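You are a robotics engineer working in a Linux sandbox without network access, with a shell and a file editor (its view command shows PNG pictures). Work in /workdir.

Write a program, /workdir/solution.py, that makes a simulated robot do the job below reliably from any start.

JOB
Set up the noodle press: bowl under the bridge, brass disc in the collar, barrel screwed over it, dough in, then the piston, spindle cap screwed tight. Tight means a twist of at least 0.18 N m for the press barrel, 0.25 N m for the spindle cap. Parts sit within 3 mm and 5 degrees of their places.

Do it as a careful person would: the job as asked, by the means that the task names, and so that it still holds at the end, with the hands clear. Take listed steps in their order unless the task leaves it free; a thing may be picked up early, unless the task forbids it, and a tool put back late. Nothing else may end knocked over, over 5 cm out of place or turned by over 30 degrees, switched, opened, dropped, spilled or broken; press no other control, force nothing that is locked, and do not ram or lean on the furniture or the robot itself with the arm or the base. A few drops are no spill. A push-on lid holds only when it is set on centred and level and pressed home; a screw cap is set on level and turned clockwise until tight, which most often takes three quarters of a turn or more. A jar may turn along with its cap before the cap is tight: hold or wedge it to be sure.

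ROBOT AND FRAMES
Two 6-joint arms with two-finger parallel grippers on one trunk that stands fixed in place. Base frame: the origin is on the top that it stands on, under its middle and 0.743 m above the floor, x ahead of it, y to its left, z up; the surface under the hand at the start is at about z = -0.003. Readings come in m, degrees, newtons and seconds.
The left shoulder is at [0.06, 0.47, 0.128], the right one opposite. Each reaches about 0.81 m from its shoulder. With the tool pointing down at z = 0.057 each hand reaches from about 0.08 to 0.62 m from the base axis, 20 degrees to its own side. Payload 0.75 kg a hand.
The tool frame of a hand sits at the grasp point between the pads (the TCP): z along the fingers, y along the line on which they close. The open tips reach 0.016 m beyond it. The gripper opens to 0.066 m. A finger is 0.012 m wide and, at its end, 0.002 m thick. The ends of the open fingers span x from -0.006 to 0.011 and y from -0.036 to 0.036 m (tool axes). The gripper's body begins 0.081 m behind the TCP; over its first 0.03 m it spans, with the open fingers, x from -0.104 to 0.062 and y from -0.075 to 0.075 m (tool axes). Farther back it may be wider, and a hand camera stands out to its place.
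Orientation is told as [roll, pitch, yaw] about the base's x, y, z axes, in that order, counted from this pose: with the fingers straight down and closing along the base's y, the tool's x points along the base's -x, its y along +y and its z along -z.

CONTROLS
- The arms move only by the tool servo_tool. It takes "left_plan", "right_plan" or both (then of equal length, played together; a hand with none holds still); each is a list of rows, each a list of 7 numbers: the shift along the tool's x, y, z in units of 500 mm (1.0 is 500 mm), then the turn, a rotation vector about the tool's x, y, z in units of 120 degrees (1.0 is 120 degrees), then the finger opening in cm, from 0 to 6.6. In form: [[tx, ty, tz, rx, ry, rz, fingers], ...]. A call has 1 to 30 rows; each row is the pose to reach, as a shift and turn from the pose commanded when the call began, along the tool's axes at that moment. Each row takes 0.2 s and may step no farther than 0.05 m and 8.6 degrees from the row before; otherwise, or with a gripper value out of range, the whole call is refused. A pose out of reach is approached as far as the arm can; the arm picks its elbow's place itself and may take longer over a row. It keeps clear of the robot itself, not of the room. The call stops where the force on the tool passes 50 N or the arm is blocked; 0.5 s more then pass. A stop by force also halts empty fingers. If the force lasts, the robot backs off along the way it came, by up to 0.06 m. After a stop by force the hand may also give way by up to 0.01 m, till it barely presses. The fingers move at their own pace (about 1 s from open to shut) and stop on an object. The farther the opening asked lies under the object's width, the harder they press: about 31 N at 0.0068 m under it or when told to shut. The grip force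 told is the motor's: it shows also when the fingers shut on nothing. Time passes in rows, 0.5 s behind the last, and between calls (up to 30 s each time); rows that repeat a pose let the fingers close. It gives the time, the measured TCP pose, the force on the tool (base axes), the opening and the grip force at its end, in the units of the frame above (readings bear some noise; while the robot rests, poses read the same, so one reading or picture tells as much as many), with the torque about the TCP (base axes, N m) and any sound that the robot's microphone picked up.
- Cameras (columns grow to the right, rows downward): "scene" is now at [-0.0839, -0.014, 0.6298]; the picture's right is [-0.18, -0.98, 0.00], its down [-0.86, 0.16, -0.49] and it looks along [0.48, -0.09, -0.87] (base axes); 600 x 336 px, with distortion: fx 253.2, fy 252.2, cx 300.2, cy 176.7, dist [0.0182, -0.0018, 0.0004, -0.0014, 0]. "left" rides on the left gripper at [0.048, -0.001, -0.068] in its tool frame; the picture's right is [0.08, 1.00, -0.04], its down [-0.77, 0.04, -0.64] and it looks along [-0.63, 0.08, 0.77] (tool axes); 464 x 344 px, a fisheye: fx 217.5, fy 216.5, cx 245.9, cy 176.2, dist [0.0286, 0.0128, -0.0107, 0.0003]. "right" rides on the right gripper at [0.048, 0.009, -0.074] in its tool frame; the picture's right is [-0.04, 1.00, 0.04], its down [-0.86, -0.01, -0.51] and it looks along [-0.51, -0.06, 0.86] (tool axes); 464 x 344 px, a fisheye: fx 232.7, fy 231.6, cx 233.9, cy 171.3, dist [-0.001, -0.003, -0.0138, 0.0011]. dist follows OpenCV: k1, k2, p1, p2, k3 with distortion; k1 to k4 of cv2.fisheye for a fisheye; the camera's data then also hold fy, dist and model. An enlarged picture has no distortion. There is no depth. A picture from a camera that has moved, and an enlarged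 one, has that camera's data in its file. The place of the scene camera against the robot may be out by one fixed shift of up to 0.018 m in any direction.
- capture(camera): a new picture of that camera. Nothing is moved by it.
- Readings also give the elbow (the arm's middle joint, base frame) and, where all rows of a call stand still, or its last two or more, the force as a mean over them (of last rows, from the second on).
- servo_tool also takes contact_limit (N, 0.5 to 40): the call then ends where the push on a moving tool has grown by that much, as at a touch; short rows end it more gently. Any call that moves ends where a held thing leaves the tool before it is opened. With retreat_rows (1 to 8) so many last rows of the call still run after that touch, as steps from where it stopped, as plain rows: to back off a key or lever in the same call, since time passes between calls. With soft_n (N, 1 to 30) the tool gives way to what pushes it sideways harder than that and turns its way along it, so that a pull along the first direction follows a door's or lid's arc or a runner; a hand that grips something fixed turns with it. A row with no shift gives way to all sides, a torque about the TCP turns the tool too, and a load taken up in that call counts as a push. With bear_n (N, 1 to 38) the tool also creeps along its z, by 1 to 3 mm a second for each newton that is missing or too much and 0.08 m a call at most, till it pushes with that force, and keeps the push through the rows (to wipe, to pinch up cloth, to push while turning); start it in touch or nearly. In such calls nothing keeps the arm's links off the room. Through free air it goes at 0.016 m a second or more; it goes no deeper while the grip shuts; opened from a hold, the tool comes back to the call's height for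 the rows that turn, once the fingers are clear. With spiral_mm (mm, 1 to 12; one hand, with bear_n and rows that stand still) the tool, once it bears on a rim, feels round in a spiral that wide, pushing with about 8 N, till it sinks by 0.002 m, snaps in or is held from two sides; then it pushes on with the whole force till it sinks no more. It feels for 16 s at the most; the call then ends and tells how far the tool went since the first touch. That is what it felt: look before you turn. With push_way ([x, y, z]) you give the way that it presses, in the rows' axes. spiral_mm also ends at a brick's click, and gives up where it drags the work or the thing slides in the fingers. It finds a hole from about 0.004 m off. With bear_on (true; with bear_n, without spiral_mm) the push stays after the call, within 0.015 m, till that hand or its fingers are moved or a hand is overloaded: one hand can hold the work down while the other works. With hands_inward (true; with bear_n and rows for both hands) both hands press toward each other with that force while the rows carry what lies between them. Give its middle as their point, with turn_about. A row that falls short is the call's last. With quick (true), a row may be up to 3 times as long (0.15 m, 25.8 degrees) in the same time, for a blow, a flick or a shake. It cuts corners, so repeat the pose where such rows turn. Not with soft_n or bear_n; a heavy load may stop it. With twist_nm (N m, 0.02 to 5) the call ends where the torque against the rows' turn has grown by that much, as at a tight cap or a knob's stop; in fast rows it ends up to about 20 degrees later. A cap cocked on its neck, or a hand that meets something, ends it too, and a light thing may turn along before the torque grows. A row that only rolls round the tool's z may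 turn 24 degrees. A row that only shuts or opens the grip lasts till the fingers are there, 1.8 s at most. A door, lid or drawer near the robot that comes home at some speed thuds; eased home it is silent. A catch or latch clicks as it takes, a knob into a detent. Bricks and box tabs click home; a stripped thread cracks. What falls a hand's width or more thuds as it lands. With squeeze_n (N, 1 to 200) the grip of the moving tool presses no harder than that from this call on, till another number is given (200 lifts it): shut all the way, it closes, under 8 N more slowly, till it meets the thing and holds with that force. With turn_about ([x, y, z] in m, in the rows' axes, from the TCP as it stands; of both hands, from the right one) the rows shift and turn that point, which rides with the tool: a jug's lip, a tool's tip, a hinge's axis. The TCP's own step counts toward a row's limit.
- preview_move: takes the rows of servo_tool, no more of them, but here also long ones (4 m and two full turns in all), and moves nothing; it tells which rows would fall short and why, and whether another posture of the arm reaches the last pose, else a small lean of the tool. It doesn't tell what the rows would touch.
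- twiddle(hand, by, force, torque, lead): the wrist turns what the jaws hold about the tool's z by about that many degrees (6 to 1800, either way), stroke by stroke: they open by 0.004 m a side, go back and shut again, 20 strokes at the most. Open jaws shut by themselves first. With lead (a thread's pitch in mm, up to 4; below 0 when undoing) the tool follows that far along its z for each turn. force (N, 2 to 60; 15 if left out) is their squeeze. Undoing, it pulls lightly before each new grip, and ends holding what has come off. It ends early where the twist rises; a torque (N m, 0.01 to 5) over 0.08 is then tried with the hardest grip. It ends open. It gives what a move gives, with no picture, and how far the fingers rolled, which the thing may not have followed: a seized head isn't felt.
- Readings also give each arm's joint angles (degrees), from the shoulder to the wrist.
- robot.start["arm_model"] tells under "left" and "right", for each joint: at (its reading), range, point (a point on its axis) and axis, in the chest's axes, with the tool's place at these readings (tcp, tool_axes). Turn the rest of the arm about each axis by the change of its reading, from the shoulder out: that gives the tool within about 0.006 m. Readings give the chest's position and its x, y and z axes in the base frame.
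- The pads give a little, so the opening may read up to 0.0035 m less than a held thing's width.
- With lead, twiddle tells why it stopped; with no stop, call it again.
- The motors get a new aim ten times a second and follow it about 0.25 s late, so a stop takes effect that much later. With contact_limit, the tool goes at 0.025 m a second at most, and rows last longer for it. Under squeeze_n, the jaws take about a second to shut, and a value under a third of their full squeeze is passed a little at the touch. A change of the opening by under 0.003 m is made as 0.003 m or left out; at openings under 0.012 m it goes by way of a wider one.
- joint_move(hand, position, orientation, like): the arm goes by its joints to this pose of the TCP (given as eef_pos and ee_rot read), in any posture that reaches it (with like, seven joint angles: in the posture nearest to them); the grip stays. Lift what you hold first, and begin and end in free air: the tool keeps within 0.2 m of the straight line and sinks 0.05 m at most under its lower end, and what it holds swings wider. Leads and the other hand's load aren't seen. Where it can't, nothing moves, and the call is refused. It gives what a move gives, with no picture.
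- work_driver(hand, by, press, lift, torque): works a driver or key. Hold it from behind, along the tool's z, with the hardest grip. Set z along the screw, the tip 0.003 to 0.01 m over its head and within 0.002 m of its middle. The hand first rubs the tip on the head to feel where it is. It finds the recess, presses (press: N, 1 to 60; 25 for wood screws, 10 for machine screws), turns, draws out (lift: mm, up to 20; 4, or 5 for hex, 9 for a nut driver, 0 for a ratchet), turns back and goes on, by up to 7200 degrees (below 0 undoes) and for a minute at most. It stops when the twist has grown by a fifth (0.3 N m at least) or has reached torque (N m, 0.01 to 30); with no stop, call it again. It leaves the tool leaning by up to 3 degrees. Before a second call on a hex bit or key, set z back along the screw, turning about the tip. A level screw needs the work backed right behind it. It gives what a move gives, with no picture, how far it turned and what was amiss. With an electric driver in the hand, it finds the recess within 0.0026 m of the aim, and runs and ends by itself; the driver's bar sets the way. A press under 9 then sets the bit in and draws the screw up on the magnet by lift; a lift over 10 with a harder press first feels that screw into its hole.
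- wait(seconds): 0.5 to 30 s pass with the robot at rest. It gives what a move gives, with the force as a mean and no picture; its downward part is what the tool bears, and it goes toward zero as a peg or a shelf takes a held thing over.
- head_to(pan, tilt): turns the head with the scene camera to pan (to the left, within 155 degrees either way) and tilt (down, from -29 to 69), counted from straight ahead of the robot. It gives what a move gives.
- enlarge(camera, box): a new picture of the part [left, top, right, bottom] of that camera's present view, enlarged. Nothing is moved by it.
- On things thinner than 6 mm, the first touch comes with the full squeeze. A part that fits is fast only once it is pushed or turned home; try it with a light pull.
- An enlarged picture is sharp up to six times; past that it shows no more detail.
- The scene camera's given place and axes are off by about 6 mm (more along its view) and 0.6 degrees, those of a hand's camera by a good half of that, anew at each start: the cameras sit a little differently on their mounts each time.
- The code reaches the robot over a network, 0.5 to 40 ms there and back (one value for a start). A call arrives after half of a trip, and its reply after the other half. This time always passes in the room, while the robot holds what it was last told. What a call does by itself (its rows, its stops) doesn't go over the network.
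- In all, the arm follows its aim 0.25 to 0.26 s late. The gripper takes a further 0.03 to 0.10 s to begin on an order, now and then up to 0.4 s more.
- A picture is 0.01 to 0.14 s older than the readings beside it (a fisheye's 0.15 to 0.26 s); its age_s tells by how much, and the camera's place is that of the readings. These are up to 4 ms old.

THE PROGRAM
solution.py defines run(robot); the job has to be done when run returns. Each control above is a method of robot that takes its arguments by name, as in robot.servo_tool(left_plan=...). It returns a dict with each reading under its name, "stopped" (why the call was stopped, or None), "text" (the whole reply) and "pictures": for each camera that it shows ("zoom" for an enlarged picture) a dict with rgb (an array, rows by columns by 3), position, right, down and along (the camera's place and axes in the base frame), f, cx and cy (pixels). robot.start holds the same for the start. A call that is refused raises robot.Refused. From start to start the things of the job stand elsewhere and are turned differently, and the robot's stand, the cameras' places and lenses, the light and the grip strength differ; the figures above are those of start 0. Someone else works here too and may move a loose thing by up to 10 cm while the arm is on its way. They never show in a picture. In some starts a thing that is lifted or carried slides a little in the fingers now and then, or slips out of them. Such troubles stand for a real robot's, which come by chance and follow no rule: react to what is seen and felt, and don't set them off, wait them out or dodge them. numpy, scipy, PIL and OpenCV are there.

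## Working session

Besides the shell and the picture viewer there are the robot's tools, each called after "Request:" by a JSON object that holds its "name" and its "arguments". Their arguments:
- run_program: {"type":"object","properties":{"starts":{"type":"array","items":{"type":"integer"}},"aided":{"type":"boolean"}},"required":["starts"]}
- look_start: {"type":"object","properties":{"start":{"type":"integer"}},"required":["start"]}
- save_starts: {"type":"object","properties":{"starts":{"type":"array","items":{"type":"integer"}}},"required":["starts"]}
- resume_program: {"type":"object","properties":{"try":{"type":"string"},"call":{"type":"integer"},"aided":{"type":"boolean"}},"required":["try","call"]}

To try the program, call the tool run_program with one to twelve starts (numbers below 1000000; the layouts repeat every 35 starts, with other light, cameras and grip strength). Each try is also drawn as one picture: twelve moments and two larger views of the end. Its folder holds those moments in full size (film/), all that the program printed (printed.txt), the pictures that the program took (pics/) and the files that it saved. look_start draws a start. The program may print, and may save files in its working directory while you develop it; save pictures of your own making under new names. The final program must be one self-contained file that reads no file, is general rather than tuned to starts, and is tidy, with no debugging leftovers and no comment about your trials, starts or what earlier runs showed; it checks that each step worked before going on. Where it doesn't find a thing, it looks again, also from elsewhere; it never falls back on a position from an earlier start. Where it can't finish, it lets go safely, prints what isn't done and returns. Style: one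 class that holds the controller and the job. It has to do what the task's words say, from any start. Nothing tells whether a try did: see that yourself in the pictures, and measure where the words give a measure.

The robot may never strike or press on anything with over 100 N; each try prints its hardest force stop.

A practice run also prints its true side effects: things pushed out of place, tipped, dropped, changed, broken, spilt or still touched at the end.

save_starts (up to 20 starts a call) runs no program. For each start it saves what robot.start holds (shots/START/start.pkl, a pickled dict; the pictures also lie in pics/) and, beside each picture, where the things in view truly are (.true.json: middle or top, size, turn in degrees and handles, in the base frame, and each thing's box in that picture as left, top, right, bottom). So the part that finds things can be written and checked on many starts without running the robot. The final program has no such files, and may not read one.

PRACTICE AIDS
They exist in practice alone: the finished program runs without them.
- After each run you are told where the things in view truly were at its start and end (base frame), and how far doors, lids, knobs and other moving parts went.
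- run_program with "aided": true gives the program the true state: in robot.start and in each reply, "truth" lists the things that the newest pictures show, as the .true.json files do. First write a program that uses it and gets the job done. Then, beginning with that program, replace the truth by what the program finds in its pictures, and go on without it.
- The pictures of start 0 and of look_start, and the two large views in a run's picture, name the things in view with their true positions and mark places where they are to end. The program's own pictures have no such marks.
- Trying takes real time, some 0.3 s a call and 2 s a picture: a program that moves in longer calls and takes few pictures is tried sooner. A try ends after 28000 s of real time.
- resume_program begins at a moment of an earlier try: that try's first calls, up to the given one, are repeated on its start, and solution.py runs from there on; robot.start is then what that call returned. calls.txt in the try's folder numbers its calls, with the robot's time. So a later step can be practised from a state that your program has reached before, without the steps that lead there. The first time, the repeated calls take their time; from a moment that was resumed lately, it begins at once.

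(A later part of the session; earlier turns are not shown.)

```bash
cd /workdir && sed -n 1130,1484p solution.py
```

```text
                routes.append((cost + self.leg(stops, puts)[0] + 2, hold, spot))
        return min(routes, key=lambda route: route[0])

    # ------------------------------------------------------------ handling

    def holding(self, hand):
        arm = self.arms[hand]
        return 0.45 * self.span(arm.load, 0) < arm.width < self.span(arm.load, 2)

    def sight(self, hand, name, margin):
        """Makes sure with a hand's camera that a part is still where the hand is going."""
        self.loosen('stand' if self.nodes[name].parent else name, 0.7, 0.8)
        if not self.look(hand, name, margin=margin):
            self.forget(name)
            raise RuntimeError(f'the {name} is not where it was')

    def forget(self, name):
        """Has a loose part sought anew, and a part of the press within wider bounds."""
        self.loosen(name, 2, 2)
        if not self.nodes[name].parent:
            self.nodes[name].known = False
            self.missed.append(name)

    def approach(self, hand, tool, distance, tolerance):
        """Lines the open fingers up at a distance from a tool pose, and slides them forward into it."""
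        self.settle(hand, tool @ shift(0, 0, -distance), 10 * Z, tool[:3, 2], tolerance)
        self.reach(hand, tool, stride=4)
        self.expect(offset(tool, self.frame(hand))[:3] @ tool[:3, 2] < 6, 'the hand has met something')

    def grasp(self, hand, name, grip):
        """Shuts a hand on a part, at a tool pose in the part's frame."""
        arm, mark = self.arms[hand], 'bridge' if name == 'stand' else name
        self.travel(hand, self.posture(hand, self.frame(name) @ grip @ shift(0, 0, -APPROACH)))
        self.sight(hand, mark, 20)
        for other in self.parts(but=[name]):
            if not self.nodes[other].parent and cdist(self.points(other)[::9], self.points(name)[::9]).min() < 45:
                self.look(hand, other, margin=10, astray=0)
        arm.opening = self.span(name, 7)
        gap = self.clearance(hand, self.room(hand), self.posture(hand, self.frame(name) @ grip), arm.opening)
        self.expect(gap > -4, f'there is no room to take the {name} this way')
        self.reach(hand, self.frame(name) @ grip @ shift(0, 0, -32))
        self.sight(hand, mark, 5)
        self.approach(hand, self.frame(name) @ grip, 22, 1.3)
        self.grip(hand, 0, squeeze_n=PARTS[name].squeeze)

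    def pick(self, name, hold):
        hand, arm = hold.hand, self.arms[hold.hand]
        self.tried.append((name, hand, hold.lean))
        self.grasp(hand, name, hold.grip)
        self.attach(name, hand)
        self.loosen(name, 1.5, 4)
        arm.load, arm.taken_at = name, self.frame(hand)
        self.expect(self.holding(hand), f'the {name} is not in the hand')
        self.reach(hand, self.raised(hand, arm.taken_at, 40, 55), stride=10)
        self.look(hand, name, margin=10)

    def carry(self, hand, place, rise):
        """Brings the held part to rise above a place, turned as suits the arm. It comes in high, as the arm may sag."""
        def effort(tool):
            return (self.strain(hand, room, shift(0, 0, 4) @ tool, self.span(name, 4), rise - 4, grace=2)
                    + np.abs(self.posture(hand, shift(0, 0, rise) @ tool) - self.joints(hand)).max() / 200)
        name, room = self.arms[hand].load, self.room(hand, partner=False)
        easiest = min(self.aims(hand, place), key=effort)
        self.expect(effort(easiest) < np.inf, f'the {name} is held awkwardly')
        self.travel(hand, self.posture(hand, self.raised(hand, easiest, rise, rise + 30)))
        self.loosen(name, [1, 0.3, 1], [1, 3, 1])
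        self.look(hand, name, margin=10)
        self.reach(hand, shift(0, 0, rise) @ self.aims(hand, place)[0], stride=10)

    def lower(self, hand, place, clear, tolerance):
        """Lines the held part up at clear above a place, and sets it down there."""
        tool, up = self.aims(hand, place)[0], place[:3, 2]
        self.settle(hand, shift(clear * up) @ tool, apply(inverse(tool), place[:3, 3]), -up, tolerance)
        self.reach(hand, shift(-2 * up) @ tool, stride=2.5, touching=True)

    def release(self, hand):
        """Lets go and backs off. Fingers that can't open give way first, or they would lift what hems them in."""
        arm = self.arms[hand]
        name, arm.load = arm.load, None
        self.attach(name, None)
        self.loosen(name, 1.5, 2)
        self.grip(hand, max(self.span(name, 4), arm.width + 6), squeeze_n=200)
        if arm.width < arm.opening - 3:
            self.grip(hand, arm.width - 4, squeeze_n=PARTS[name].squeeze)
        self.reach(hand, self.frame(hand) @ shift(0, 0, -APPROACH + 10), stride=10)

    def set_down(self, hand, spot):
        self.carry(hand, spot, 30)
        self.lower(hand, spot, 12, 3)
        self.release(hand)

    def enter(self, hand):
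        """Lowers the held part into its seat, and pushes on a little if it stops short; tells whether it is in.

        If not, it is lifted clear again, in stages, since a thread that has caught would take the press along.
        """
        name, other = self.arms[hand].load, OTHER[hand]
        facts = PARTS[name]
        self.reach(hand, self.aims(hand, self.seat(name, facts.entry + 10))[0], stride=8)
        self.loosen(name, 0.3, 0.5)
        for camera in (hand, other):
            self.look(camera, facts.base, name)
        self.lower(hand, self.seat(name, facts.drop), facts.entry - facts.drop + 5, 0.7)
        touch = self.frame(hand)
        for rise in (0, -3, 6, 14):
            if rise:
                self.reach(hand, shift(0, 0, rise) @ touch, stride=3, touching=rise < 0)
            self.jostle(name)
            if name in self.look(other, facts.base, name) and self.seated(name, facts.drop + 2.5, facts.play, 6):
                if rise > 0:
                    self.reach(hand, touch, stride=3, touching=True)
                return True
        return False

    def insert(self, hand):
        """Puts the held part in its seat, while the other hand's camera watches from the side."""
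        name, other = self.arms[hand].load, OTHER[hand]
        facts = PARTS[name]
        self.carry(hand, self.seat(name, facts.drop), facts.entry - facts.drop + 30)
        self.expect(self.watch(other, self.seat(name, facts.entry)[:3, 3], facts.base, name),
                    f'the {name} is not seen over the press')
        self.expect(any(self.enter(hand) for _ in range(6)), f'the {name} does not go in')
        self.release(hand)
        good = self.confirm(name, other, hand) or facts.twist and self.recheck(name)
        self.expect(good, f'the {name} does not sit right')

    def jostle(self, name):
        """Allows for the play that a touch takes up, in a part and in what is under it."""
        self.loosen(name, 0.4, 0.8)
        self.loosen('stand', [0.3, 0.3, 0.05], [0.1, 0.1, 0.3])
        if 'bridge' not in self.todo:
            self.loosen('bridge', [0.3, 0.3, 0.1], 0.4)

    def confirm(self, name, beside, above):
        """Checks with the cameras of two hands that a part that was let go sits in its seat."""
        facts = PARTS[name]
        self.jostle(name)
        self.look(beside, facts.base)
        sunken = facts.drop > 10
        seen = self.look(beside, name, astray=0 if sunken else 4)
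        if sunken:
            stuck = self.frame(name)
            self.add(name, [1, 1, 1.5, 1.5, 1.5, 1], shift(0, 0, facts.seat * self.size()), facts.base)
            if self.watch(above, self.seat(name, facts.entry)[:3, 3], facts.base, name, dip=90):
                seen = True
            else:
                self.add(name, [2] * 6, stuck)
        else:
            self.look(above, facts.base, astray=0)
            seen = self.look(above, name) or seen
        good = seen and self.seated(name, 2.5 + bool(facts.twist) * facts.drop, facts.play + 0.4)
        self.attach(name, facts.base if good else None)
        self.nodes[name].known = seen
        return good

    def recheck(self, name):
        """Looks afresh whether a part that was let go or lost over the press is in its seat or lies on it."""
        facts = PARTS[name]
        self.make_room()
        above, beside = sorted(SIDES, key=lambda hand: norm(self.frame('stand', hand + ' base')[:3, 3]))
        self.add(name, [3, 3, 3, 5, 5, 45], self.seat(name, facts.drop))
        for hand, dip in ((above, 45 if facts.twist else 90), (beside, 25)):
            self.watch(hand, self.seat(name, facts.entry)[:3, 3], facts.base, dip=dip)
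        good = self.confirm(name, beside, above)
        self.make_room()
        return good

    # ------------------------------------------------------------ screwing

    def strokes(self, hand, name):
        """For some leans, the grips, 6 degrees apart, of a hand's longest clockwise stroke on a part.

        The barrel is pinched, so a leaning hand swings round it. The cap's bar is only driven by the fingers' edges,
        so a leaning hand just rolls.
        """
        place, room, longest = self.pivot(name), self.room(hand, but=[name], partner=False), {}
        x, y, _ = -(inverse(place) @ SHOULDERS[hand])[:3, 3]
        for lean in (0, 10, 20, 30):
            tilt, run, before = spin((180 - lean) * Y), [], None
            for step in range(0, 720, 6):
                if name == 'cap':
                    grip = spin(np.degrees(np.arctan2(y, x)) * Z) @ tilt @ spin(step * Z)
                else:
                    grip = spin(-step * Z) @ tilt
                joints, back = (self.posture(hand, place @ grip @ shift(0, 0, -d)) for d in (0, 32))
                if min(leeway(joints), leeway(back)) < 0 or self.clearance(hand, room, joints) < 5:
                    run = []
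                    continue
                run = run + [grip] if run and np.abs(joints - before).max() < 20 else [grip]
                before, longest[lean] = joints, max(longest.get(lean, []), run, key=len)
        return longest

    def plan_screwing(self, name):
        """The hand and stroke that turn a part, and the grip by which the other hand holds a post of the stand."""
        strokes = [(lean / 2 - len(grips), hand, grips)
                   for hand in SIDES for lean, grips in self.strokes(hand, name).items()]
        braces, opening, best = [scaled(brace, self.size()) for brace in BRACES], self.span('stand', 7), (np.inf,)
        for effort, hand, grips in sorted(strokes, key=lambda stroke: stroke[0]):
            if effort + 1 < best[0]:
                room = self.room(OTHER[hand])
                sweep = [self.balls(hand, self.posture(hand, self.pivot(name) @ grip), 66) for grip in grips[::3]]
                room.robot = np.vstack([TRUNK, np.vstack(sweep) + [0, 0, 0, 8]])
                for brace in braces:
                    cost = effort + self.strain(OTHER[hand], room, self.frame('stand') @ brace, opening, 0)
                    best = min(best, (cost, hand, grips, brace), key=lambda plan: plan[0])
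        self.expect(best[0] < np.inf, f'the {name} is out of reach')
        return best[1:]

    def pivot(self, name):
        """The point at which a part is turned, with the axes of what it is screwed onto."""
        return pose(self.seat(name)[:3, :3], apply(self.frame(name), PARTS[name].turned_at * self.size() * Z))

    def wind(self, hand, path, twist):
        """Turns along postures 1.5 degrees apart, four at a time, and one at a time once the twist rises.

        Tells how far the hand went and whether the part is tight: either it came to a hard stop,
        or the pads slide on it with more than the twist given.
        """
        arm, commands = self.arms[hand], self.lead(hand, path)
        done, felt, width = 0, np.zeros(9), arm.width
        while done < len(commands):
            self.send(hand, commands[done:done + 1])
            if arm.twist > twist + 0.32:
                return 1.5 * done, True
            felt = np.r_[felt, arm.twist / twist]
            if (felt > 0.9).sum() > 24 or arm.width < width - 2.5:
                return 1.5 * done, (felt > 1.4).sum() > 4
            done += 1 if done < 4 or max(felt[-count:].mean() for count in (1, 3, 9)) > 0.65 else 4
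        return 1.5 * (done - 4), False

    def stroke(self, hand, name, grips):
        """Turns a part through the grips; tells how far it went and whether it came tight."""
        arm, pinched = self.arms[hand], name == 'barrel'

        def first():
            bar = self.frame(name, PARTS[name].base)[:3, 0]
            return 0 if pinched else np.argmin([abs(grip[:3, 1] @ bar) for grip in grips[:30]])
        arm.opening = 66 if pinched else 26
        self.travel(hand, self.posture(hand, self.pivot(name) @ grips[first()] @ shift(0, 0, -38)))
        self.loosen(name, 0, [0, 0, 0 if pinched else 45])
        self.sight(hand, name, 5)
        pivot, grips = self.pivot(name), grips[first():]
        self.approach(hand, pivot @ grips[0], 28, 1.6)
        if pinched:
            self.grip(hand, 0, squeeze_n=200)
        path = [self.posture(hand, pivot @ shift(0, 0, -pinched * (2 + i * PITCH / 60)) @ grip)
                for i, grip in enumerate(grips)]
        path = np.vstack([np.linspace(a, b, 4, endpoint=False) for a, b in zip(path, path[1:] + path[-1:])])
        turned, tight = self.wind(hand, path, PARTS[name].twist)
        turned = turned if pinched else max(0, turned - 45)
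        self.grip(hand, 66 if pinched else 44)
        self.reach(hand, self.frame(hand) @ shift(0, 0, -36), stride=10)
        self.attach(name, PARTS[name].base, spin(-turned * Z) @ shift(0, 0, -turned * PITCH / 360))
        self.loosen(name, [0, 0, 1], [0, 0, 0 if pinched else 30])
        self.loosen('stand', [1, 1, 0.1], [0.2, 0.2, 1])
        self.jostle(name)
        self.look(hand, 'bridge', name)
        return turned, tight

    def screw(self, name):
        """Turns a part until it is tight, with the stand held, and checks that it is down on its seat."""
        facts = PARTS[name]
        hand, grips, brace = self.plan_screwing(name)
        other, total, tight = OTHER[hand], 0, False
        self.grasp(other, 'stand', brace)
        self.loosen('stand', [1.5, 1.5, 0.3], [0.3, 0.3, 1.5])
        while total < 1300 and not tight:
            self.expect(self.arms[other].width > self.span('stand', -2.5), 'the stand is not held')
            turned, tight = self.stroke(hand, name, grips)
            total += max(turned, 100)
        self.grip(other, self.span('stand', 7))
        self.reach(other, self.frame(other) @ shift(0, 0, -APPROACH), stride=10)
        self.loosen('stand', [1, 1, 0.3], [0.3, 0.3, 1])
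        self.loosen(name, [0.5, 0.5, 1.5], 1)
        self.expect(self.watch(other, self.frame(name)[:3, 3], facts.base, name), f'the {name} is not seen')
        if not tight and not self.seated(name, facts.drop - 1, 4):
            self.attach(name, None)
        self.expect(tight and self.seated(name, 2, 3), f'the {name} is not screwed down tight')

    # ------------------------------------------------------------ the job

    def advance(self):
        """Takes the next step: gets to know an arm, hands a part on, puts it in or screws it tight."""
        self.survey()
        for hand, arm in self.arms.items():
            if not arm.calibrated:
                return self.calibrate(hand)
        name = self.todo[0]
        if self.nodes[name].parent != PARTS[name].base:
            cost, hold, spot = self.route(name)
            if cost == np.inf:
                for other in self.parts(but=['stand']):
                    self.forget(other)
                raise RuntimeError(f'there is no way to take the {name}')
            self.pick(name, hold)
            if spot is not None:
                return self.set_down(hold.hand, spot)
            self.insert(hold.hand)
            if PARTS[name].twist:
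                return None
        elif PARTS[name].twist:
            self.screw(name)
        return self.todo.remove(name)

    def put_back(self, hand):
        """Lowers the held part where it was taken until it rests, however it may hang in the fingers by now."""
        origin = self.arms[hand].taken_at
        self.reach(hand, shift(0, 0, 30) @ self.frame(hand), stride=10)
        self.park(OTHER[hand])
        self.travel(hand, self.posture(hand, self.raised(hand, origin, 40, 110)))
        for rise in np.arange((self.frame(hand) - origin)[2, 3] - 7, -7, -7):
            self.reach(hand, shift(0, 0, rise) @ origin, touching=rise < 70)
            if rise + 13 < (self.frame(hand) - origin)[2, 3] < 80:
                return

    def unload(self, hand):
        """Puts back what a hand holds, unless it is in its seat; what the hand has lost will be sought."""
        name = self.arms[hand].load
        self.grip(hand, 0)
        carried = self.holding(hand) and not self.seated(name, PARTS[name].drop + 4, 4, 8)
        if carried:
            self.put_back(hand)
        self.nodes[name].known = carried
        self.release(hand)

    def make_room(self):
        """Empties the hands and takes them out of the way, the freer one first."""
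        def gap(hand):
            return self.clearance(hand, self.room(hand, partner=False), self.joints(hand), self.arms[hand].width)
        for hand, arm in self.arms.items():
            if arm.load:
                self.unload(hand)
        for hand, arm in self.arms.items():
            if gap(hand) < 8:
                self.grip(hand, arm.width + 10, squeeze_n=200)
                self.reach(hand, self.frame(hand) @ shift(0, 0, -30), stride=10)
        for hand in sorted(SIDES, key=gap, reverse=True):
            self.park(hand)

    def run(self):
        setbacks = 0
        while setbacks < SETBACKS + 3:
            try:
                self.make_room()
                if not self.todo or setbacks >= SETBACKS:
                    break
                self.advance()
            except (RuntimeError, self.robot.Refused) as trouble:
                print('Setback:', trouble)
                setbacks += 1
        print('Not done: ' + ', '.join(self.todo) if self.todo else 'The noodle press is set up.')


def run(robot):
    NoodlePress(robot).run()
```

```bash
cd /workdir && wc -l runs/033_start124/calls.txt && head -5 runs/033_start124/calls.txt | cut -c1-300 && grep -n -i "stop\|52 N" runs/033_start124/calls.txt | cut -c1-400; ls runs/033_start124/pics | wc -l; ls runs/033_start124/film
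```

```text
804 runs/033_start124/calls.txt
1 1.1 s head_to
2 1.1 s capture
3 3.3 s servo_tool
4 7.7 s servo_tool
5 7.7 s enlarge
448
00_0s.png
01_59s.png
02_102s.png
03_144s.png
04_211s.png
05_291s.png
06_361s.png
07_509s.png
08_711s.png
09_879s.png
10_1027s.png
11_1141s.png
```

```bash
cd /workdir && awk '{printf "%s:%s:%s ", $1,$2,substr($4,1,3)} END {print ""}' runs/033_start124/calls.txt | fold -w 220 | head -70; ls runs/033_start124/pics | grep png | head -230 | tr '\n' ' '
```

```text
1:1.1:hea 2:1.1:cap 3:3.3:ser 4:7.7:ser 5:7.7:enl 6:7.8:enl 7:7.8:enl 8:7.9:enl 9:8.0:enl 10:8.0:enl 11:19.2:enl 12:31.0:enl 13:32.7:enl 14:41.6:enl 15:58.6:enl 16:62.3:enl 17:64.0:enl 18:67.3:enl 19:68.7:enl 20:69.0:enl
 21:73.6:ser 22:73.7:enl 23:73.8:enl 24:77.7:ser 25:77.7:enl 26:81.7:ser 27:81.8:enl 28:87.8:ser 29:87.8:enl 30:88.2:enl 31:88.6:enl 32:89.1:enl 33:89.4:enl 34:89.7:enl 35:90.0:enl 36:90.3:enl 37:90.6:enl 38:93.3:ser 39:
93.3:enl 40:93.5:enl 41:97.5:ser 42:97.5:enl 43:101.9:ser 44:102.0:enl 45:106.0:ser 46:106.1:enl 47:106.5:enl 48:106.9:enl 49:107.4:enl 50:107.8:enl 51:108.1:enl 52:108.4:enl 53:108.7:enl 54:109.0:enl 55:113.6:ser 56:113
.6:enl 57:115.1:ser 58:115.2:enl 59:118.6:ser 60:118.6:enl 61:119.0:enl 62:119.5:enl 63:119.8:enl 64:120.1:enl 65:120.4:enl 66:120.7:enl 67:121.0:enl 68:121.3:enl 69:121.4:enl 70:121.5:enl 71:121.5:enl 72:121.6:enl 73:12
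1.6:enl 74:123.5:enl 75:128.3:ser 76:128.4:enl 77:128.7:enl 78:129.2:enl 79:130.7:ser 80:130.7:enl 81:133.1:ser 82:135.1:ser 83:136.7:ser 84:138.6:ser 85:138.6:enl 86:141.8:ser 87:141.8:enl 88:143.5:ser 89:147.8:ser 90:1
47.8:enl 91:150.0:ser 92:150.0:enl 93:150.6:enl 94:153.6:ser 95:155.4:ser 96:155.4:enl 97:158.4:ser 98:160.1:ser 99:160.2:enl 100:160.5:enl 101:160.9:enl 102:161.3:enl 103:165.9:ser 104:169.9:ser 105:169.9:enl 106:170.3:
enl 107:170.8:enl 108:171.1:enl 109:171.4:enl 110:171.7:enl 111:172.0:enl 112:172.4:enl 113:176.2:ser 114:176.2:enl 115:177.8:ser 116:177.8:enl 117:180.3:ser 118:182.4:ser 119:184.4:ser 120:185.9:ser 121:187.9:ser 122:18
7.9:enl 123:192.1:ser 124:192.1:enl 125:193.9:ser 126:198.9:ser 127:198.9:enl 128:201.1:ser 129:201.1:enl 130:201.7:enl 131:204.6:ser 132:207.8:ser 133:207.8:enl 134:210.7:ser 135:212.4:ser 136:212.4:enl 137:212.8:enl 13
8:213.3:enl 139:213.6:enl 140:218.6:ser 141:221.6:ser 142:221.6:enl 143:222.0:enl 144:222.3:enl 145:222.7:enl 146:223.0:enl 147:223.3:enl 148:223.7:enl 149:230.1:ser 150:230.2:enl 151:231.4:ser 152:231.4:enl 153:233.9:se
r 154:236.1:ser 155:238.0:ser 156:239.6:ser 157:241.5:ser 158:241.6:enl 159:245.2:ser 160:245.2:enl 161:247.1:ser 162:252.5:ser 163:252.5:enl 164:254.6:ser 165:254.7:enl 166:255.5:enl 167:258.3:ser 168:260.5:ser 169:262.
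6:ser 170:264.4:ser 171:264.4:enl 172:266.9:ser 173:268.6:ser 174:268.6:enl 175:269.1:enl 176:269.4:enl 177:269.9:enl 178:275.3:ser 179:278.7:ser 180:278.8:enl 181:279.2:enl 182:279.6:enl 183:279.9:enl 184:280.3:enl 185:
280.6:enl 186:284.8:ser 187:284.9:enl 188:286.3:ser 189:286.4:enl 190:288.8:ser 191:290.7:ser 192:292.1:ser 193:294.1:ser 194:294.1:enl 195:300.6:ser 196:300.6:enl 197:301.9:ser 198:305.9:ser 199:305.9:enl 200:307.9:ser 
201:307.9:enl 202:308.6:enl 203:311.6:ser 204:313.7:ser 205:315.9:ser 206:315.9:enl 207:317.8:ser 208:319.6:ser 209:319.6:enl 210:320.1:enl 211:320.4:enl 212:320.8:enl 213:324.7:ser 214:331.0:ser 215:331.0:enl 216:331.4:
enl 217:331.6:enl 218:331.9:enl 219:332.3:enl 220:337.1:ser 221:340.8:ser 222:340.9:enl 223:342.4:ser 224:342.4:enl 225:345.0:ser 226:347.1:ser 227:349.3:ser 228:351.5:ser 229:353.7:ser 230:355.8:ser 231:356.8:ser 232:36
0.7:ser 233:364.4:ser 234:364.5:enl 235:364.9:enl 236:365.2:enl 237:365.6:enl 238:365.9:enl 239:366.2:enl 240:366.2:enl 241:366.3:enl 242:366.4:enl 243:366.4:enl 244:366.5:enl 245:379.0:enl 246:385.6:ser 247:391.0:ser 24
8:391.0:enl 249:392.5:ser 250:392.6:enl 251:395.1:ser 252:397.3:ser 253:399.2:ser 254:400.8:ser 255:405.4:ser 256:409.9:ser 257:410.0:enl 258:412.5:ser 259:414.9:ser 260:416.2:ser 261:417.1:ser 262:418.1:ser 263:419.1:se
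r 264:420.0:ser 265:420.9:ser 266:421.9:ser 267:422.9:ser 268:423.8:ser 269:424.7:ser 270:425.7:ser 271:426.6:ser 272:427.6:ser 273:428.6:ser 274:429.5:ser 275:430.4:ser 276:431.4:ser 277:432.4:ser 278:433.3:ser 279:434.
2:ser 280:435.2:ser 281:436.1:ser 282:437.1:ser 283:438.0:ser 284:439.0:ser 285:439.9:ser 286:440.9:ser 287:441.8:ser 288:442.8:ser 289:443.7:ser 290:444.7:ser 291:445.6:ser 292:446.6:ser 293:447.5:ser 294:448.5:ser 295:
449.4:ser 296:450.4:ser 297:451.3:ser 298:452.3:ser 299:453.2:ser 300:454.1:ser 301:455.1:ser 302:456.1:ser 303:457.0:ser 304:457.9:ser 305:458.9:ser 306:459.8:ser 307:460.8:ser 308:461.8:ser 309:462.7:ser 310:463.6:ser 
311:464.6:ser 312:465.6:ser 313:466.6:ser 314:467.5:ser 315:468.5:ser 316:469.4:ser 317:470.4:ser 318:471.3:ser 319:472.3:ser 320:474.1:ser 321:475.6:ser 322:475.6:enl 323:483.0:ser 324:489.3:ser 325:489.4:enl 326:491.9:
ser 327:494.0:ser 328:496.4:ser 329:497.9:ser 330:498.9:ser 331:499.9:ser 332:500.8:ser 333:501.8:ser 334:502.7:ser 335:503.6:ser 336:504.6:ser 337:505.5:ser 338:506.5:ser 339:507.4:ser 340:508.4:ser 341:509.3:ser 342:51
0.3:ser 343:511.2:ser 344:512.2:ser 345:513.1:ser 346:514.1:ser 347:515.0:ser 348:516.0:ser 349:516.9:ser 350:517.9:ser 351:518.8:ser 352:519.8:ser 353:520.7:ser 354:521.6:ser 355:522.6:ser 356:523.5:ser 357:524.5:ser 35
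8:525.4:ser 359:526.4:ser 360:527.3:ser 361:528.3:ser 362:529.2:ser 363:530.2:ser 364:531.1:ser 365:532.1:ser 366:533.0:ser 367:534.0:ser 368:534.9:ser 369:535.9:ser 370:536.8:ser 371:537.8:ser 372:538.7:ser 373:539.7:se
r 374:540.6:ser 375:541.6:ser 376:542.5:ser 377:543.5:ser 378:544.4:ser 379:545.4:ser 380:546.3:ser 381:547.3:ser 382:548.2:ser 383:549.2:ser 384:550.1:ser 385:551.1:ser 386:552.0:ser 387:553.0:ser 388:553.9:ser 389:555.
3:ser 390:556.8:ser 391:556.9:enl 392:564.1:ser 393:570.5:ser 394:570.5:enl 395:573.0:ser 396:575.2:ser 397:577.5:ser 398:578.9:ser 399:579.8:ser 400:580.8:ser 401:581.7:ser 402:582.7:ser 403:583.6:ser 404:584.6:ser 405:
585.5:ser 406:586.5:ser 407:587.4:ser 408:588.4:ser 409:589.3:ser 410:590.3:ser 411:591.2:ser 412:592.1:ser 413:593.1:ser 414:594.0:ser 415:595.0:ser 416:595.9:ser 417:596.9:ser 418:597.8:ser 419:598.8:ser 420:599.7:ser 
421:600.7:ser 422:601.6:ser 423:602.7:ser 424:603.6:ser 425:604.6:ser 426:605.5:ser 427:606.5:ser 428:607.4:ser 429:608.4:ser 430:609.3:ser 431:610.3:ser 432:611.2:ser 433:612.6:ser 434:614.1:ser 435:614.2:enl 436:616.7:
ser 437:618.6:ser 438:623.0:ser 439:623.1:enl 440:630.4:ser 441:636.8:ser 442:640.2:ser 443:640.2:enl 444:640.6:enl 445:641.0:enl 446:641.3:enl 447:641.7:enl 448:648.2:ser 449:648.2:enl 450:648.5:enl 451:649.7:ser 452:64
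9.7:enl 453:652.2:ser 454:654.1:ser 455:656.8:ser 456:658.8:ser 457:658.8:enl 458:662.5:ser 459:662.5:enl 460:664.4:ser 461:670.4:ser 462:670.4:enl 463:672.5:ser 464:672.5:enl 465:673.1:enl 466:676.0:ser 467:678.2:ser 46
8:680.3:ser 469:682.5:ser 470:685.4:ser 471:685.5:enl 472:687.6:ser 473:689.4:ser 474:689.4:enl 475:689.8:enl 476:694.5:ser 477:694.5:enl 478:697.8:ser 479:703.3:ser 480:703.4:enl 481:703.8:enl 482:704.0:enl 483:704.4:en
l 484:711.0:ser 485:711.0:enl 486:712.2:ser 487:712.2:enl 488:714.7:ser 489:716.6:ser 490:718.0:ser 491:719.9:ser 492:720.0:enl 493:724.0:ser 494:724.0:enl 495:725.9:ser 496:732.0:ser 497:732.0:enl 498:734.0:ser 499:734.
0:enl 500:734.7:enl 501:737.5:ser 502:739.6:ser 503:742.0:ser 504:742.0:enl 505:744.1:ser 506:745.9:ser 507:745.9:enl 508:746.3:enl 509:749.7:ser 510:749.7:enl 511:753.0:ser 512:758.8:ser 513:758.8:enl 514:759.2:enl 515:
759.6:enl 516:764.6:ser 517:768.3:ser 518:768.4:enl 519:769.7:ser 520:769.7:enl 521:772.2:ser 522:774.4:ser 523:776.3:ser 524:778.1:ser 525:780.0:ser 526:780.1:enl 527:784.6:ser 528:788.4:ser 529:788.4:enl 530:790.3:ser 
531:795.5:ser 532:795.6:enl 533:797.6:ser 534:797.7:enl 535:798.3:enl 536:801.3:ser 537:803.5:ser 538:805.2:ser 539:805.3:enl 540:808.2:ser 541:809.9:ser 542:810.0:enl 543:810.4:enl 544:810.8:enl 545:811.2:enl 546:816.4:
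ser 547:819.7:ser 548:819.8:enl 549:820.2:enl 550:825.3:ser 551:829.2:ser 552:829.3:enl 553:831.1:ser 554:831.1:enl 555:833.6:ser 556:835.8:ser 557:837.7:ser 558:839.1:ser 559:842.1:ser 560:842.1:enl 561:845.4:ser 562:84
7.8:ser 563:848.8:ser 564:849.7:ser 565:850.6:ser 566:851.6:ser 567:852.5:ser 568:853.5:ser 569:854.4:ser 570:855.4:ser 571:856.3:ser 572:857.3:ser 573:858.2:ser 574:859.2:ser 575:860.1:ser 576:861.1:ser 577:862.0:ser 57
8:863.0:ser 579:863.9:ser 580:864.9:ser 581:865.8:ser 582:866.8:ser 583:867.7:ser 584:868.7:ser 585:869.6:ser 586:870.5:ser 587:871.5:ser 588:872.5:ser 589:873.4:ser 590:874.4:ser 591:875.3:ser 592:876.2:ser 593:877.2:se
r 594:879.0:ser 595:880.5:ser 596:880.6:enl 597:886.6:ser 598:891.3:ser 599:891.4:enl 600:894.8:ser 601:896.9:ser 602:899.3:ser 603:900.2:ser 604:901.2:ser 605:902.1:ser 606:903.1:ser 607:904.0:ser 608:905.0:ser 609:905.
9:ser 610:906.9:ser 611:907.8:ser 612:908.8:ser 613:909.7:ser 614:910.6:ser 615:911.6:ser 616:912.5:ser 617:913.5:ser 618:914.5:ser 619:915.4:ser 620:916.3:ser 621:917.3:ser 622:918.2:ser 623:919.2:ser 624:920.1:ser 625:
921.1:ser 626:922.0:ser 627:923.0:ser 628:924.0:ser 629:924.9:ser 630:925.9:ser 631:926.8:ser 632:927.8:ser 633:928.8:ser 634:929.7:ser 635:930.7:ser 636:931.6:ser 637:932.6:ser 638:933.5:ser 639:934.5:ser 640:935.4:ser 
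641:936.4:ser 642:937.3:ser 643:938.3:ser 644:939.6:ser 645:941.2:ser 646:941.2:enl 647:947.2:ser 648:951.8:ser 649:951.8:enl 650:955.1:ser 651:957.2:ser 652:958.2:ser 653:959.1:ser 654:960.1:ser 655:961.0:ser 656:962.0:
ser 657:962.9:ser 658:963.9:ser 659:964.8:ser 660:965.8:ser 661:966.7:ser 662:967.7:ser 663:969.1:ser 664:970.1:ser 665:971.0:ser 666:972.5:ser 667:973.4:ser 668:974.4:ser 669:975.3:ser 670:976.3:ser 671:977.2:ser 672:97
8.2:ser 673:979.6:ser 674:980.6:ser 675:981.5:ser 676:982.5:ser 677:983.4:ser 678:984.4:ser 679:985.3:ser 680:986.2:ser 681:987.2:ser 682:988.1:ser 683:989.1:ser 684:990.0:ser 685:991.0:ser 686:991.9:ser 687:992.9:ser 68
8:993.8:ser 689:994.8:ser 690:995.7:ser 691:996.7:ser 692:997.6:ser 693:999.0:ser 694:1000.5:ser 695:1000.6:enl 696:1006.5:ser 697:1011.0:ser 698:1011.1:enl 699:1014.4:ser 700:1016.7:ser 701:1017.7:ser 702:1018.6:ser 703
:1019.6:ser 704:1020.5:ser 705:1021.5:ser 706:1022.4:ser 707:1023.4:ser 708:1024.3:ser 709:1025.2:ser 710:1026.2:ser 711:1027.2:ser 712:1028.1:ser 713:1029.1:ser 714:1030.0:ser 715:1031.0:ser 716:1031.9:ser 717:1032.8:se
r 718:1033.8:ser 719:1034.7:ser 720:1035.7:ser 721:1036.6:ser 722:1037.6:ser 723:1038.5:ser 724:1039.5:ser 725:1040.4:ser 726:1041.4:ser 727:1042.3:ser 728:1043.3:ser 729:1044.2:ser 730:1045.2:ser 731:1046.1:ser 732:1047
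.1:ser 733:1048.0:ser 734:1049.0:ser 735:1049.9:ser 736:1050.8:ser 737:1051.8:ser 738:1052.8:ser 739:1053.7:ser 740:1054.7:ser 741:1055.6:ser 742:1057.0:ser 743:1058.5:ser 744:1058.5:enl 745:1064.5:ser 746:1069.0:ser 747
:1069.1:enl 748:1072.5:ser 749:1074.8:ser 750:1075.8:ser 751:1076.7:ser 752:1077.7:ser 753:1078.6:ser 754:1079.6:ser 755:1080.5:ser 756:1081.5:ser 757:1082.4:ser 758:1083.4:ser 759:1084.3:ser 760:1085.3:ser 761:1086.2:se
r 762:1087.2:ser 763:1088.1:ser 764:1089.1:ser 765:1090.0:ser 766:1091.0:ser 767:1091.9:ser 768:1092.9:ser 769:1093.8:ser 770:1094.8:ser 771:1095.7:ser 772:1096.7:ser 773:1097.6:ser 774:1098.6:ser 775:1099.5:ser 776:1100
.5:ser 777:1101.4:ser 778:1102.4:ser 779:1103.3:ser 780:1104.8:ser 781:1105.7:ser 782:1106.7:ser 783:1107.6:ser 784:1108.6:ser 785:1109.5:ser 786:1110.5:ser 787:1111.4:ser 788:1112.4:ser 789:1113.3:ser 790:1114.3:ser 791
:1115.2:ser 792:1116.2:ser 793:1117.1:ser 794:1118.6:ser 795:1119.5:ser 796:1120.8:ser 797:1122.4:ser 798:1122.5:enl 799:1125.7:ser 800:1127.7:ser 801:1131.8:ser 802:1131.8:enl 803:1137.5:ser 804:1141.2:ser 
000_left.png 000_right.png 000_scene.png 002_scene.png 006_zoom.png 007_zoom.png 008_zoom.png 009_zoom.png 010_zoom.png 011_zoom.png 012_zoom.png 014_zoom.png 016_zoom.png 017_zoom.png 019_zoom.png 021_zoom.png 022_zoom.png 024_zoom.png 025_zoom.png 026_zoom.png 029_zoom.png 030_zoom.png 033_zoom.png 035_zoom.png 038_zoom.png 039_zoom.png 040_zoom.png 041_zoom.png 042_zoom.png 043_zoom.png 044_zoom.png 045_zoom.png 046_zoom.png 049_zoom.png 050_zoom.png 052_zoom.png 055_zoom.png 057_zoom.png 058_zoom.png 059_zoom.png 060_zoom.png 062_zoom.png 063_zoom.png 064_zoom.png 065_zoom.png 066_zoom.png 069_zoom.png 071_zoom.png 073_zoom.png 074_zoom.png 075_zoom.png 076_zoom.png 078_zoom.png 079_zoom.png 080_zoom.png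 081_zoom.png 082_zoom.png 083_zoom.png 084_zoom.png 085_zoom.png 086_zoom.png 087_zoom.png 088_zoom.png 091_zoom.png 092_zoom.png 093_zoom.png 095_zoom.png 101_zoom.png 103_zoom.png 107_zoom.png 109_zoom.png 110_zoom.png 114_zoom.png 117_zoom.png 118_zoom.png 119_zoom.png 120_zoom.png 124_zoom.png 125_zoom.png 126_zoom.png 127_zoom.png 128_zoom.png 129_zoom.png 130_zoom.png 131_zoom.png 134_zoom.png 136_zoom.png 143_zoom.png 145_zoom.png 149_zoom.png 151_zoom.png 152_zoom.png 155_zoom.png 159_zoom.png 160_zoom.png 161_zoom.png 162_zoom.png 165_zoom.png 166_zoom.png 168_zoom.png 169_zoom.png 170_zoom.png 171_zoom.png 172_zoom.png 174_zoom.png 176_zoom.png 183_zoom.png 185_zoom.png 189_zoom.png 191_zoom.png 192_zoom.png 198_zoom.png 201_zoom.png 202_zoom.png 203_zoom.png 204_zoom.png 208_zoom.png 209_zoom.png 210_zoom.png 211_zoom.png 212_zoom.png 213_zoom.png 215_zoom.png 217_zoom.png 223_zoom.png 225_zoom.png 228_zoom.png 231_zoom.png 232_zoom.png 236_zoom.png 239_zoom.png 240_zoom.png 241_zoom.png 242_zoom.png 246_zoom.png 247_zoom.png 248_zoom.png 249_zoom.png 250_zoom.png 253_zoom.png 256_zoom.png 267_zoom.png 268_zoom.png 269_zoom.png 270_zoom.png 271_zoom.png 272_zoom.png 273_zoom.png 274_zoom.png 275_zoom.png 276_zoom.png 277_zoom.png 278_zoom.png 282_zoom.png 284_zoom.png 292_zoom.png 359_zoom.png 363_zoom.png 431_zoom.png 435_zoom.png 477_zoom.png 481_zoom.png 486_zoom.png 487_zoom.png 488_zoom.png 489_zoom.png 490_zoom.png 492_zoom.png 493_zoom.png 495_zoom.png 500_zoom.png 502_zoom.png 506_zoom.png 508_zoom.png 509_zoom.png 515_zoom.png 518_zoom.png 519_zoom.png 521_zoom.png 524_zoom.png 525_zoom.png 526_zoom.png 527_zoom.png 530_zoom.png 532_zoom.png 537_zoom.png 539_zoom.png 542_zoom.png 544_zoom.png 545_zoom.png 549_zoom.png 552_zoom.png 553_zoom.png 556_zoom.png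 559_zoom.png 560_zoom.png 561_zoom.png 564_zoom.png 566_zoom.png 572_zoom.png 575_zoom.png 579_zoom.png 581_zoom.png 582_zoom.png 586_zoom.png 589_zoom.png 590_zoom.png 591_zoom.png 592_zoom.png 595_zoom.png 596_zoom.png 599_zoom.png 601_zoom.png 608_zoom.png 645_zoom.png 648_zoom.png 696_zoom.png 699_zoom.png 746_zoom.png 749_zoom.png 796_zoom.png 799_zoom.png 851_zoom.png 855_zoom.png 
```

View /workdir/runs/033_start125/film.png

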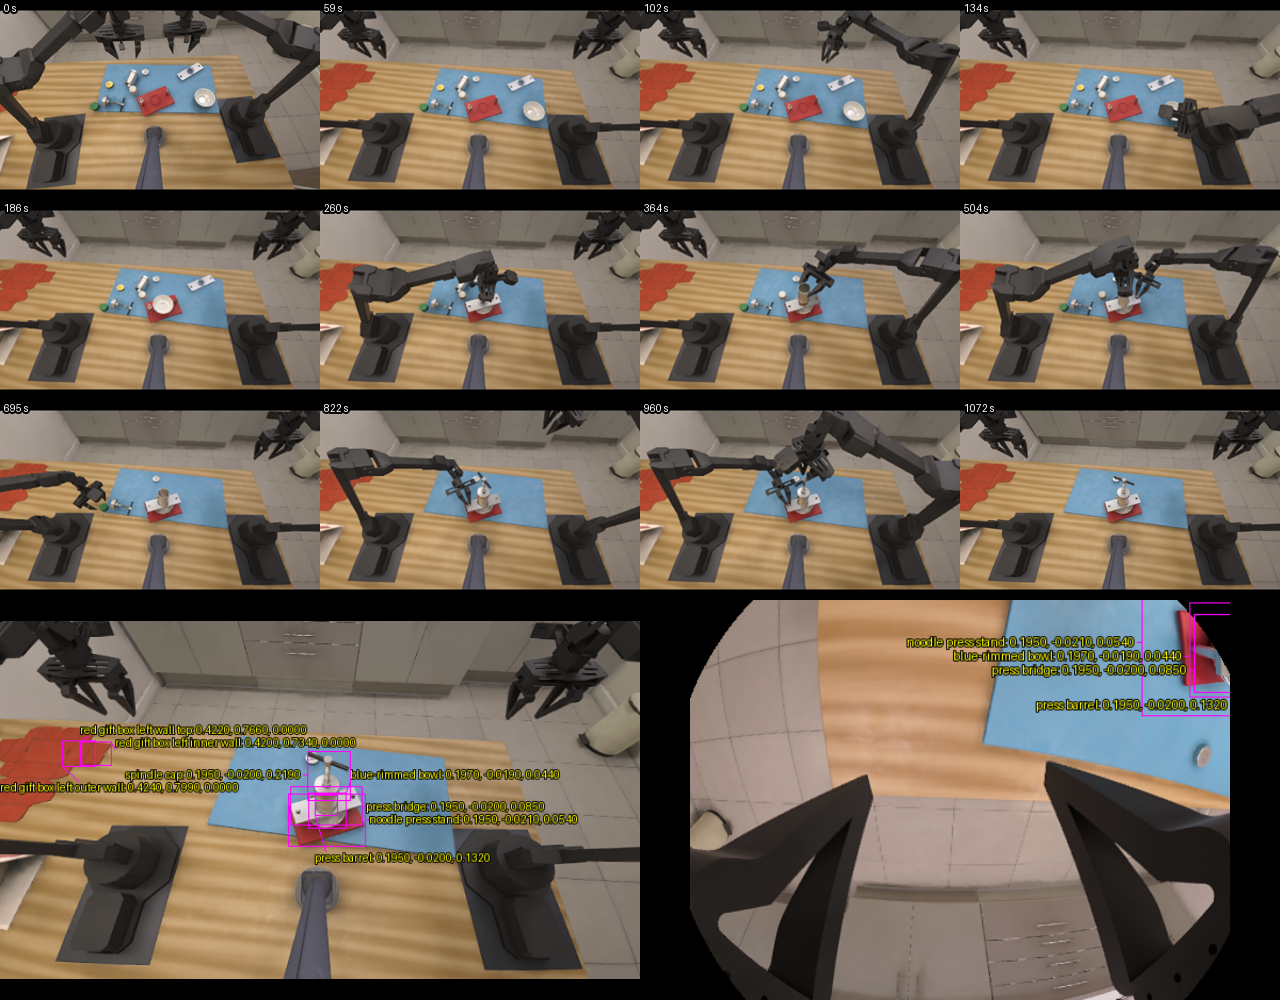

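```bash
cd /workdir && cat dev/bw.py; cat dev/full.py; cat dev/mk.py; cat dev/lg.sh; cat dev/ed.py; ls dev src
```

```text
# bowl offset seen in later scene pictures
import sys,pickle,glob,cv2,numpy as np
exec(''.join(open(f).read() for f in sorted(glob.glob('/workdir/src/*.py'))))
np.set_printoptions(suppress=True,precision=1,linewidth=200)
for run in sorted(glob.glob('/workdir/runs/'+sys.argv[1])):
    F=pickle.load(open(run+'/fits.pkl','rb')); ZF=sorted(glob.glob(run+'/pics/*_zoom.png'),key=lambda f:int(f.split('/')[-1].split('_')[0]))
    out=[]
    for f in F:
        if f['name']!='stand' or f['camera']!='scene': continue
        s=NoodlePress.__new__(NoodlePress); vars(s).update(pickle.loads(f['snap']))
        if 'bowl' not in s.nodes or s.nodes['bowl'].parent!='stand': continue
        s.random=np.random.default_rng(0); s.covariance=np.zeros((len(s.state),)*2)
        s.loosen('stand',[1,1,.01],[.01,.01,1]); s.loosen('bowl',[2,2,.01],.01)
        view=picture(cv2.imread(ZF[f['z']])[...,::-1],f['focal'],f['centre'])
        s.measure('scene',view,'stand',0); r=s.measure('scene',view,'bowl',0)
        out.append(f"{f['n']}:{(s.frame('bowl')-s.seat('bowl'))[:2,3].round(1)}{r.score:.1f}".replace('  ',' ').replace('[ ','['))
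    print(run[-11:],*out)

# mk.py [exp.py [checkpoint.pkl]] : builds solution.py
import sys,glob,base64,zlib
s=''.join(open(f).read() for f in sorted(glob.glob('/workdir/src/*.py')))
if len(sys.argv)>1: s+=open('/workdir/dev/tail.py').read()+open(sys.argv[1]).read()
if len(sys.argv)>2: s+='\nCK=%r\n'%base64.b64encode(zlib.compress(open(sys.argv[2],'rb').read())).decode()
compile(s,'solution.py','exec'); open('/workdir/solution.py','w').write(s); print(s.count('\n'),'lines',len(s))
# lg.sh run first last [grep]
awk -v a=$2 -v b=$3 '{n=($1 ~ /^[0-9]+$/)?$1:$2; if(n+0>=a && n+0<=b) print}' /workdir/runs/$1/log.txt | grep -E "${4:-.}" | cut -c1-${5:-150}
# tiny edit helper: sub(file, old, new) ; cut(file, start, end, new) replaces from start up to (not including) end
import glob
def _f(k): return glob.glob(f'/workdir/src/{k}_*.py')[0] if len(k)==1 else k
def sub(k,a,b,n=1):
    s=open(_f(k)).read(); assert s.count(a)==n,(k,a,s.count(a)); open(_f(k),'w').write(s.replace(a,b))
def cut(k,a,b,c):
    s=open(_f(k)).read(); assert s.count(a)==1,(k,a,s.count(a)); i=s.index(a); j=s.index(b,i+len(a)) if b else len(s); open(_f(k),'w').write(s[:i]+c+s[j:])
dev:
base.py
bo.py
bw.py
cal.py
cal2.py
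crop.py
ct.py
e1.py
e2.py
e20.py
e3.py
e4.py
ed.py
final_a.py
fing.pkl
fing.py
fit0.py
full.py
geo1.py
geo2.py
geo3.py
geo4.py
kin0.py
kin1.py
lg.sh
mk.py
mont.py
mot0.py
mv.py
mv2.py
ov.py
pdiff.py
plan0.py
plot.py
pur.py
pur2.py
pur3.py
rep.py
res1.pkl
res2.pkl
res3.pkl
selfc.py
shapes0.py
shapes1.py
sm.sh
sv0.py
sv1.py
sv2.py
sv3.py
tail.py
tint.py
tint2.py
tint3.py
tint4.py
tints.pkl
tt.py
turns.py
x_piv.py
yaw.py

src:
a_geom.py
b_solids.py
c_parts.py
d_vision.py
e_arm.py
f_belief.py
g_look.py
h_move.py
i_job.py
j_screw.py
```

```bash
cd /workdir && for n in 239 240 241 242 246 247 248 249 250 253 256 267 268 282 284; do python3 -c "
import json;d=json.load(open('runs/033_start124/pics/${n}_zoom.json'));print($n,{k:v for k,v in d.items() if k in ('position','along','time','camera','age_s','f')})"; done; ls runs/033_start124/pics | grep -v png | tail -5; cat runs/033_start124/pics/256_zoom.json
```

```text
239 {'position': [0.2586, -0.3538, 0.1818], 'along': [0.3503, 0.8321, -0.4301], 'f': 418.4, 'age_s': 0.204}
240 {'position': [0.2586, -0.3538, 0.1818], 'along': [0.3503, 0.8321, -0.4301], 'f': 503.9, 'age_s': 0.189}
241 {'position': [0.2203, -0.0681, 0.2131], 'along': [0.3141, -0.9169, -0.2464], 'f': 316.3, 'age_s': 0.163}
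242 {'position': [0.2203, -0.0681, 0.2131], 'along': [0.3141, -0.9169, -0.2464], 'f': 459.7, 'age_s': 0.189}
246 {'position': [-0.0844, 0.0001, 0.6282], 'along': [0.4698, 0.0008, -0.8828], 'f': 938.2, 'age_s': 0.017}
247 {'position': [-0.0844, 0.0001, 0.6282], 'along': [0.4698, 0.0008, -0.8828], 'f': 1157.9, 'age_s': 0.026}
248 {'position': [-0.0844, 0.0001, 0.6282], 'along': [0.4698, 0.0008, -0.8828], 'f': 1159.5, 'age_s': 0.025}
249 {'position': [-0.0844, 0.0001, 0.6282], 'along': [0.4698, 0.0008, -0.8828], 'f': 1157.9, 'age_s': 0.013}
250 {'position': [-0.0844, 0.0001, 0.6282], 'along': [0.4698, 0.0008, -0.8828], 'f': 1156.3, 'age_s': 0.032}
253 {'position': [0.1913, -0.0527, 0.1873], 'along': [-0.1097, -0.6894, -0.716], 'f': 243.6, 'age_s': 0.192}
256 {'position': [0.1922, -0.0714, 0.1889], 'along': [-0.1079, -0.7059, -0.7], 'f': 269.7, 'age_s': 0.18}
267 {'position': [-0.0844, 0.0001, 0.6282], 'along': [0.4698, 0.0008, -0.8827], 'f': 938.2, 'age_s': 0.043}
268 {'position': [-0.0844, 0.0001, 0.6282], 'along': [0.4698, 0.0008, -0.8828], 'f': 1157.9, 'age_s': 0.035}
282 {'position': [0.1491, -0.0542, 0.1786], 'along': [0.1346, -0.6767, -0.7239], 'f': 310.2, 'age_s': 0.185}
284 {'position': [0.1567, -0.0753, 0.1813], 'along': [0.1291, -0.6937, -0.7086], 'f': 334.2, 'age_s': 0.182}
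749_zoom.json
796_zoom.json
799_zoom.json
851_zoom.json
855_zoom.json
{"position": [0.1922, -0.0714, 0.1889], "right": [-0.9924, 0.0348, 0.1178], "down": [-0.0587, 0.7074, -0.7043], "along": [-0.1079, -0.7059, -0.7], "f": 269.7, "cx": 407.3, "cy": 246.8, "age_s": 0.18}
```

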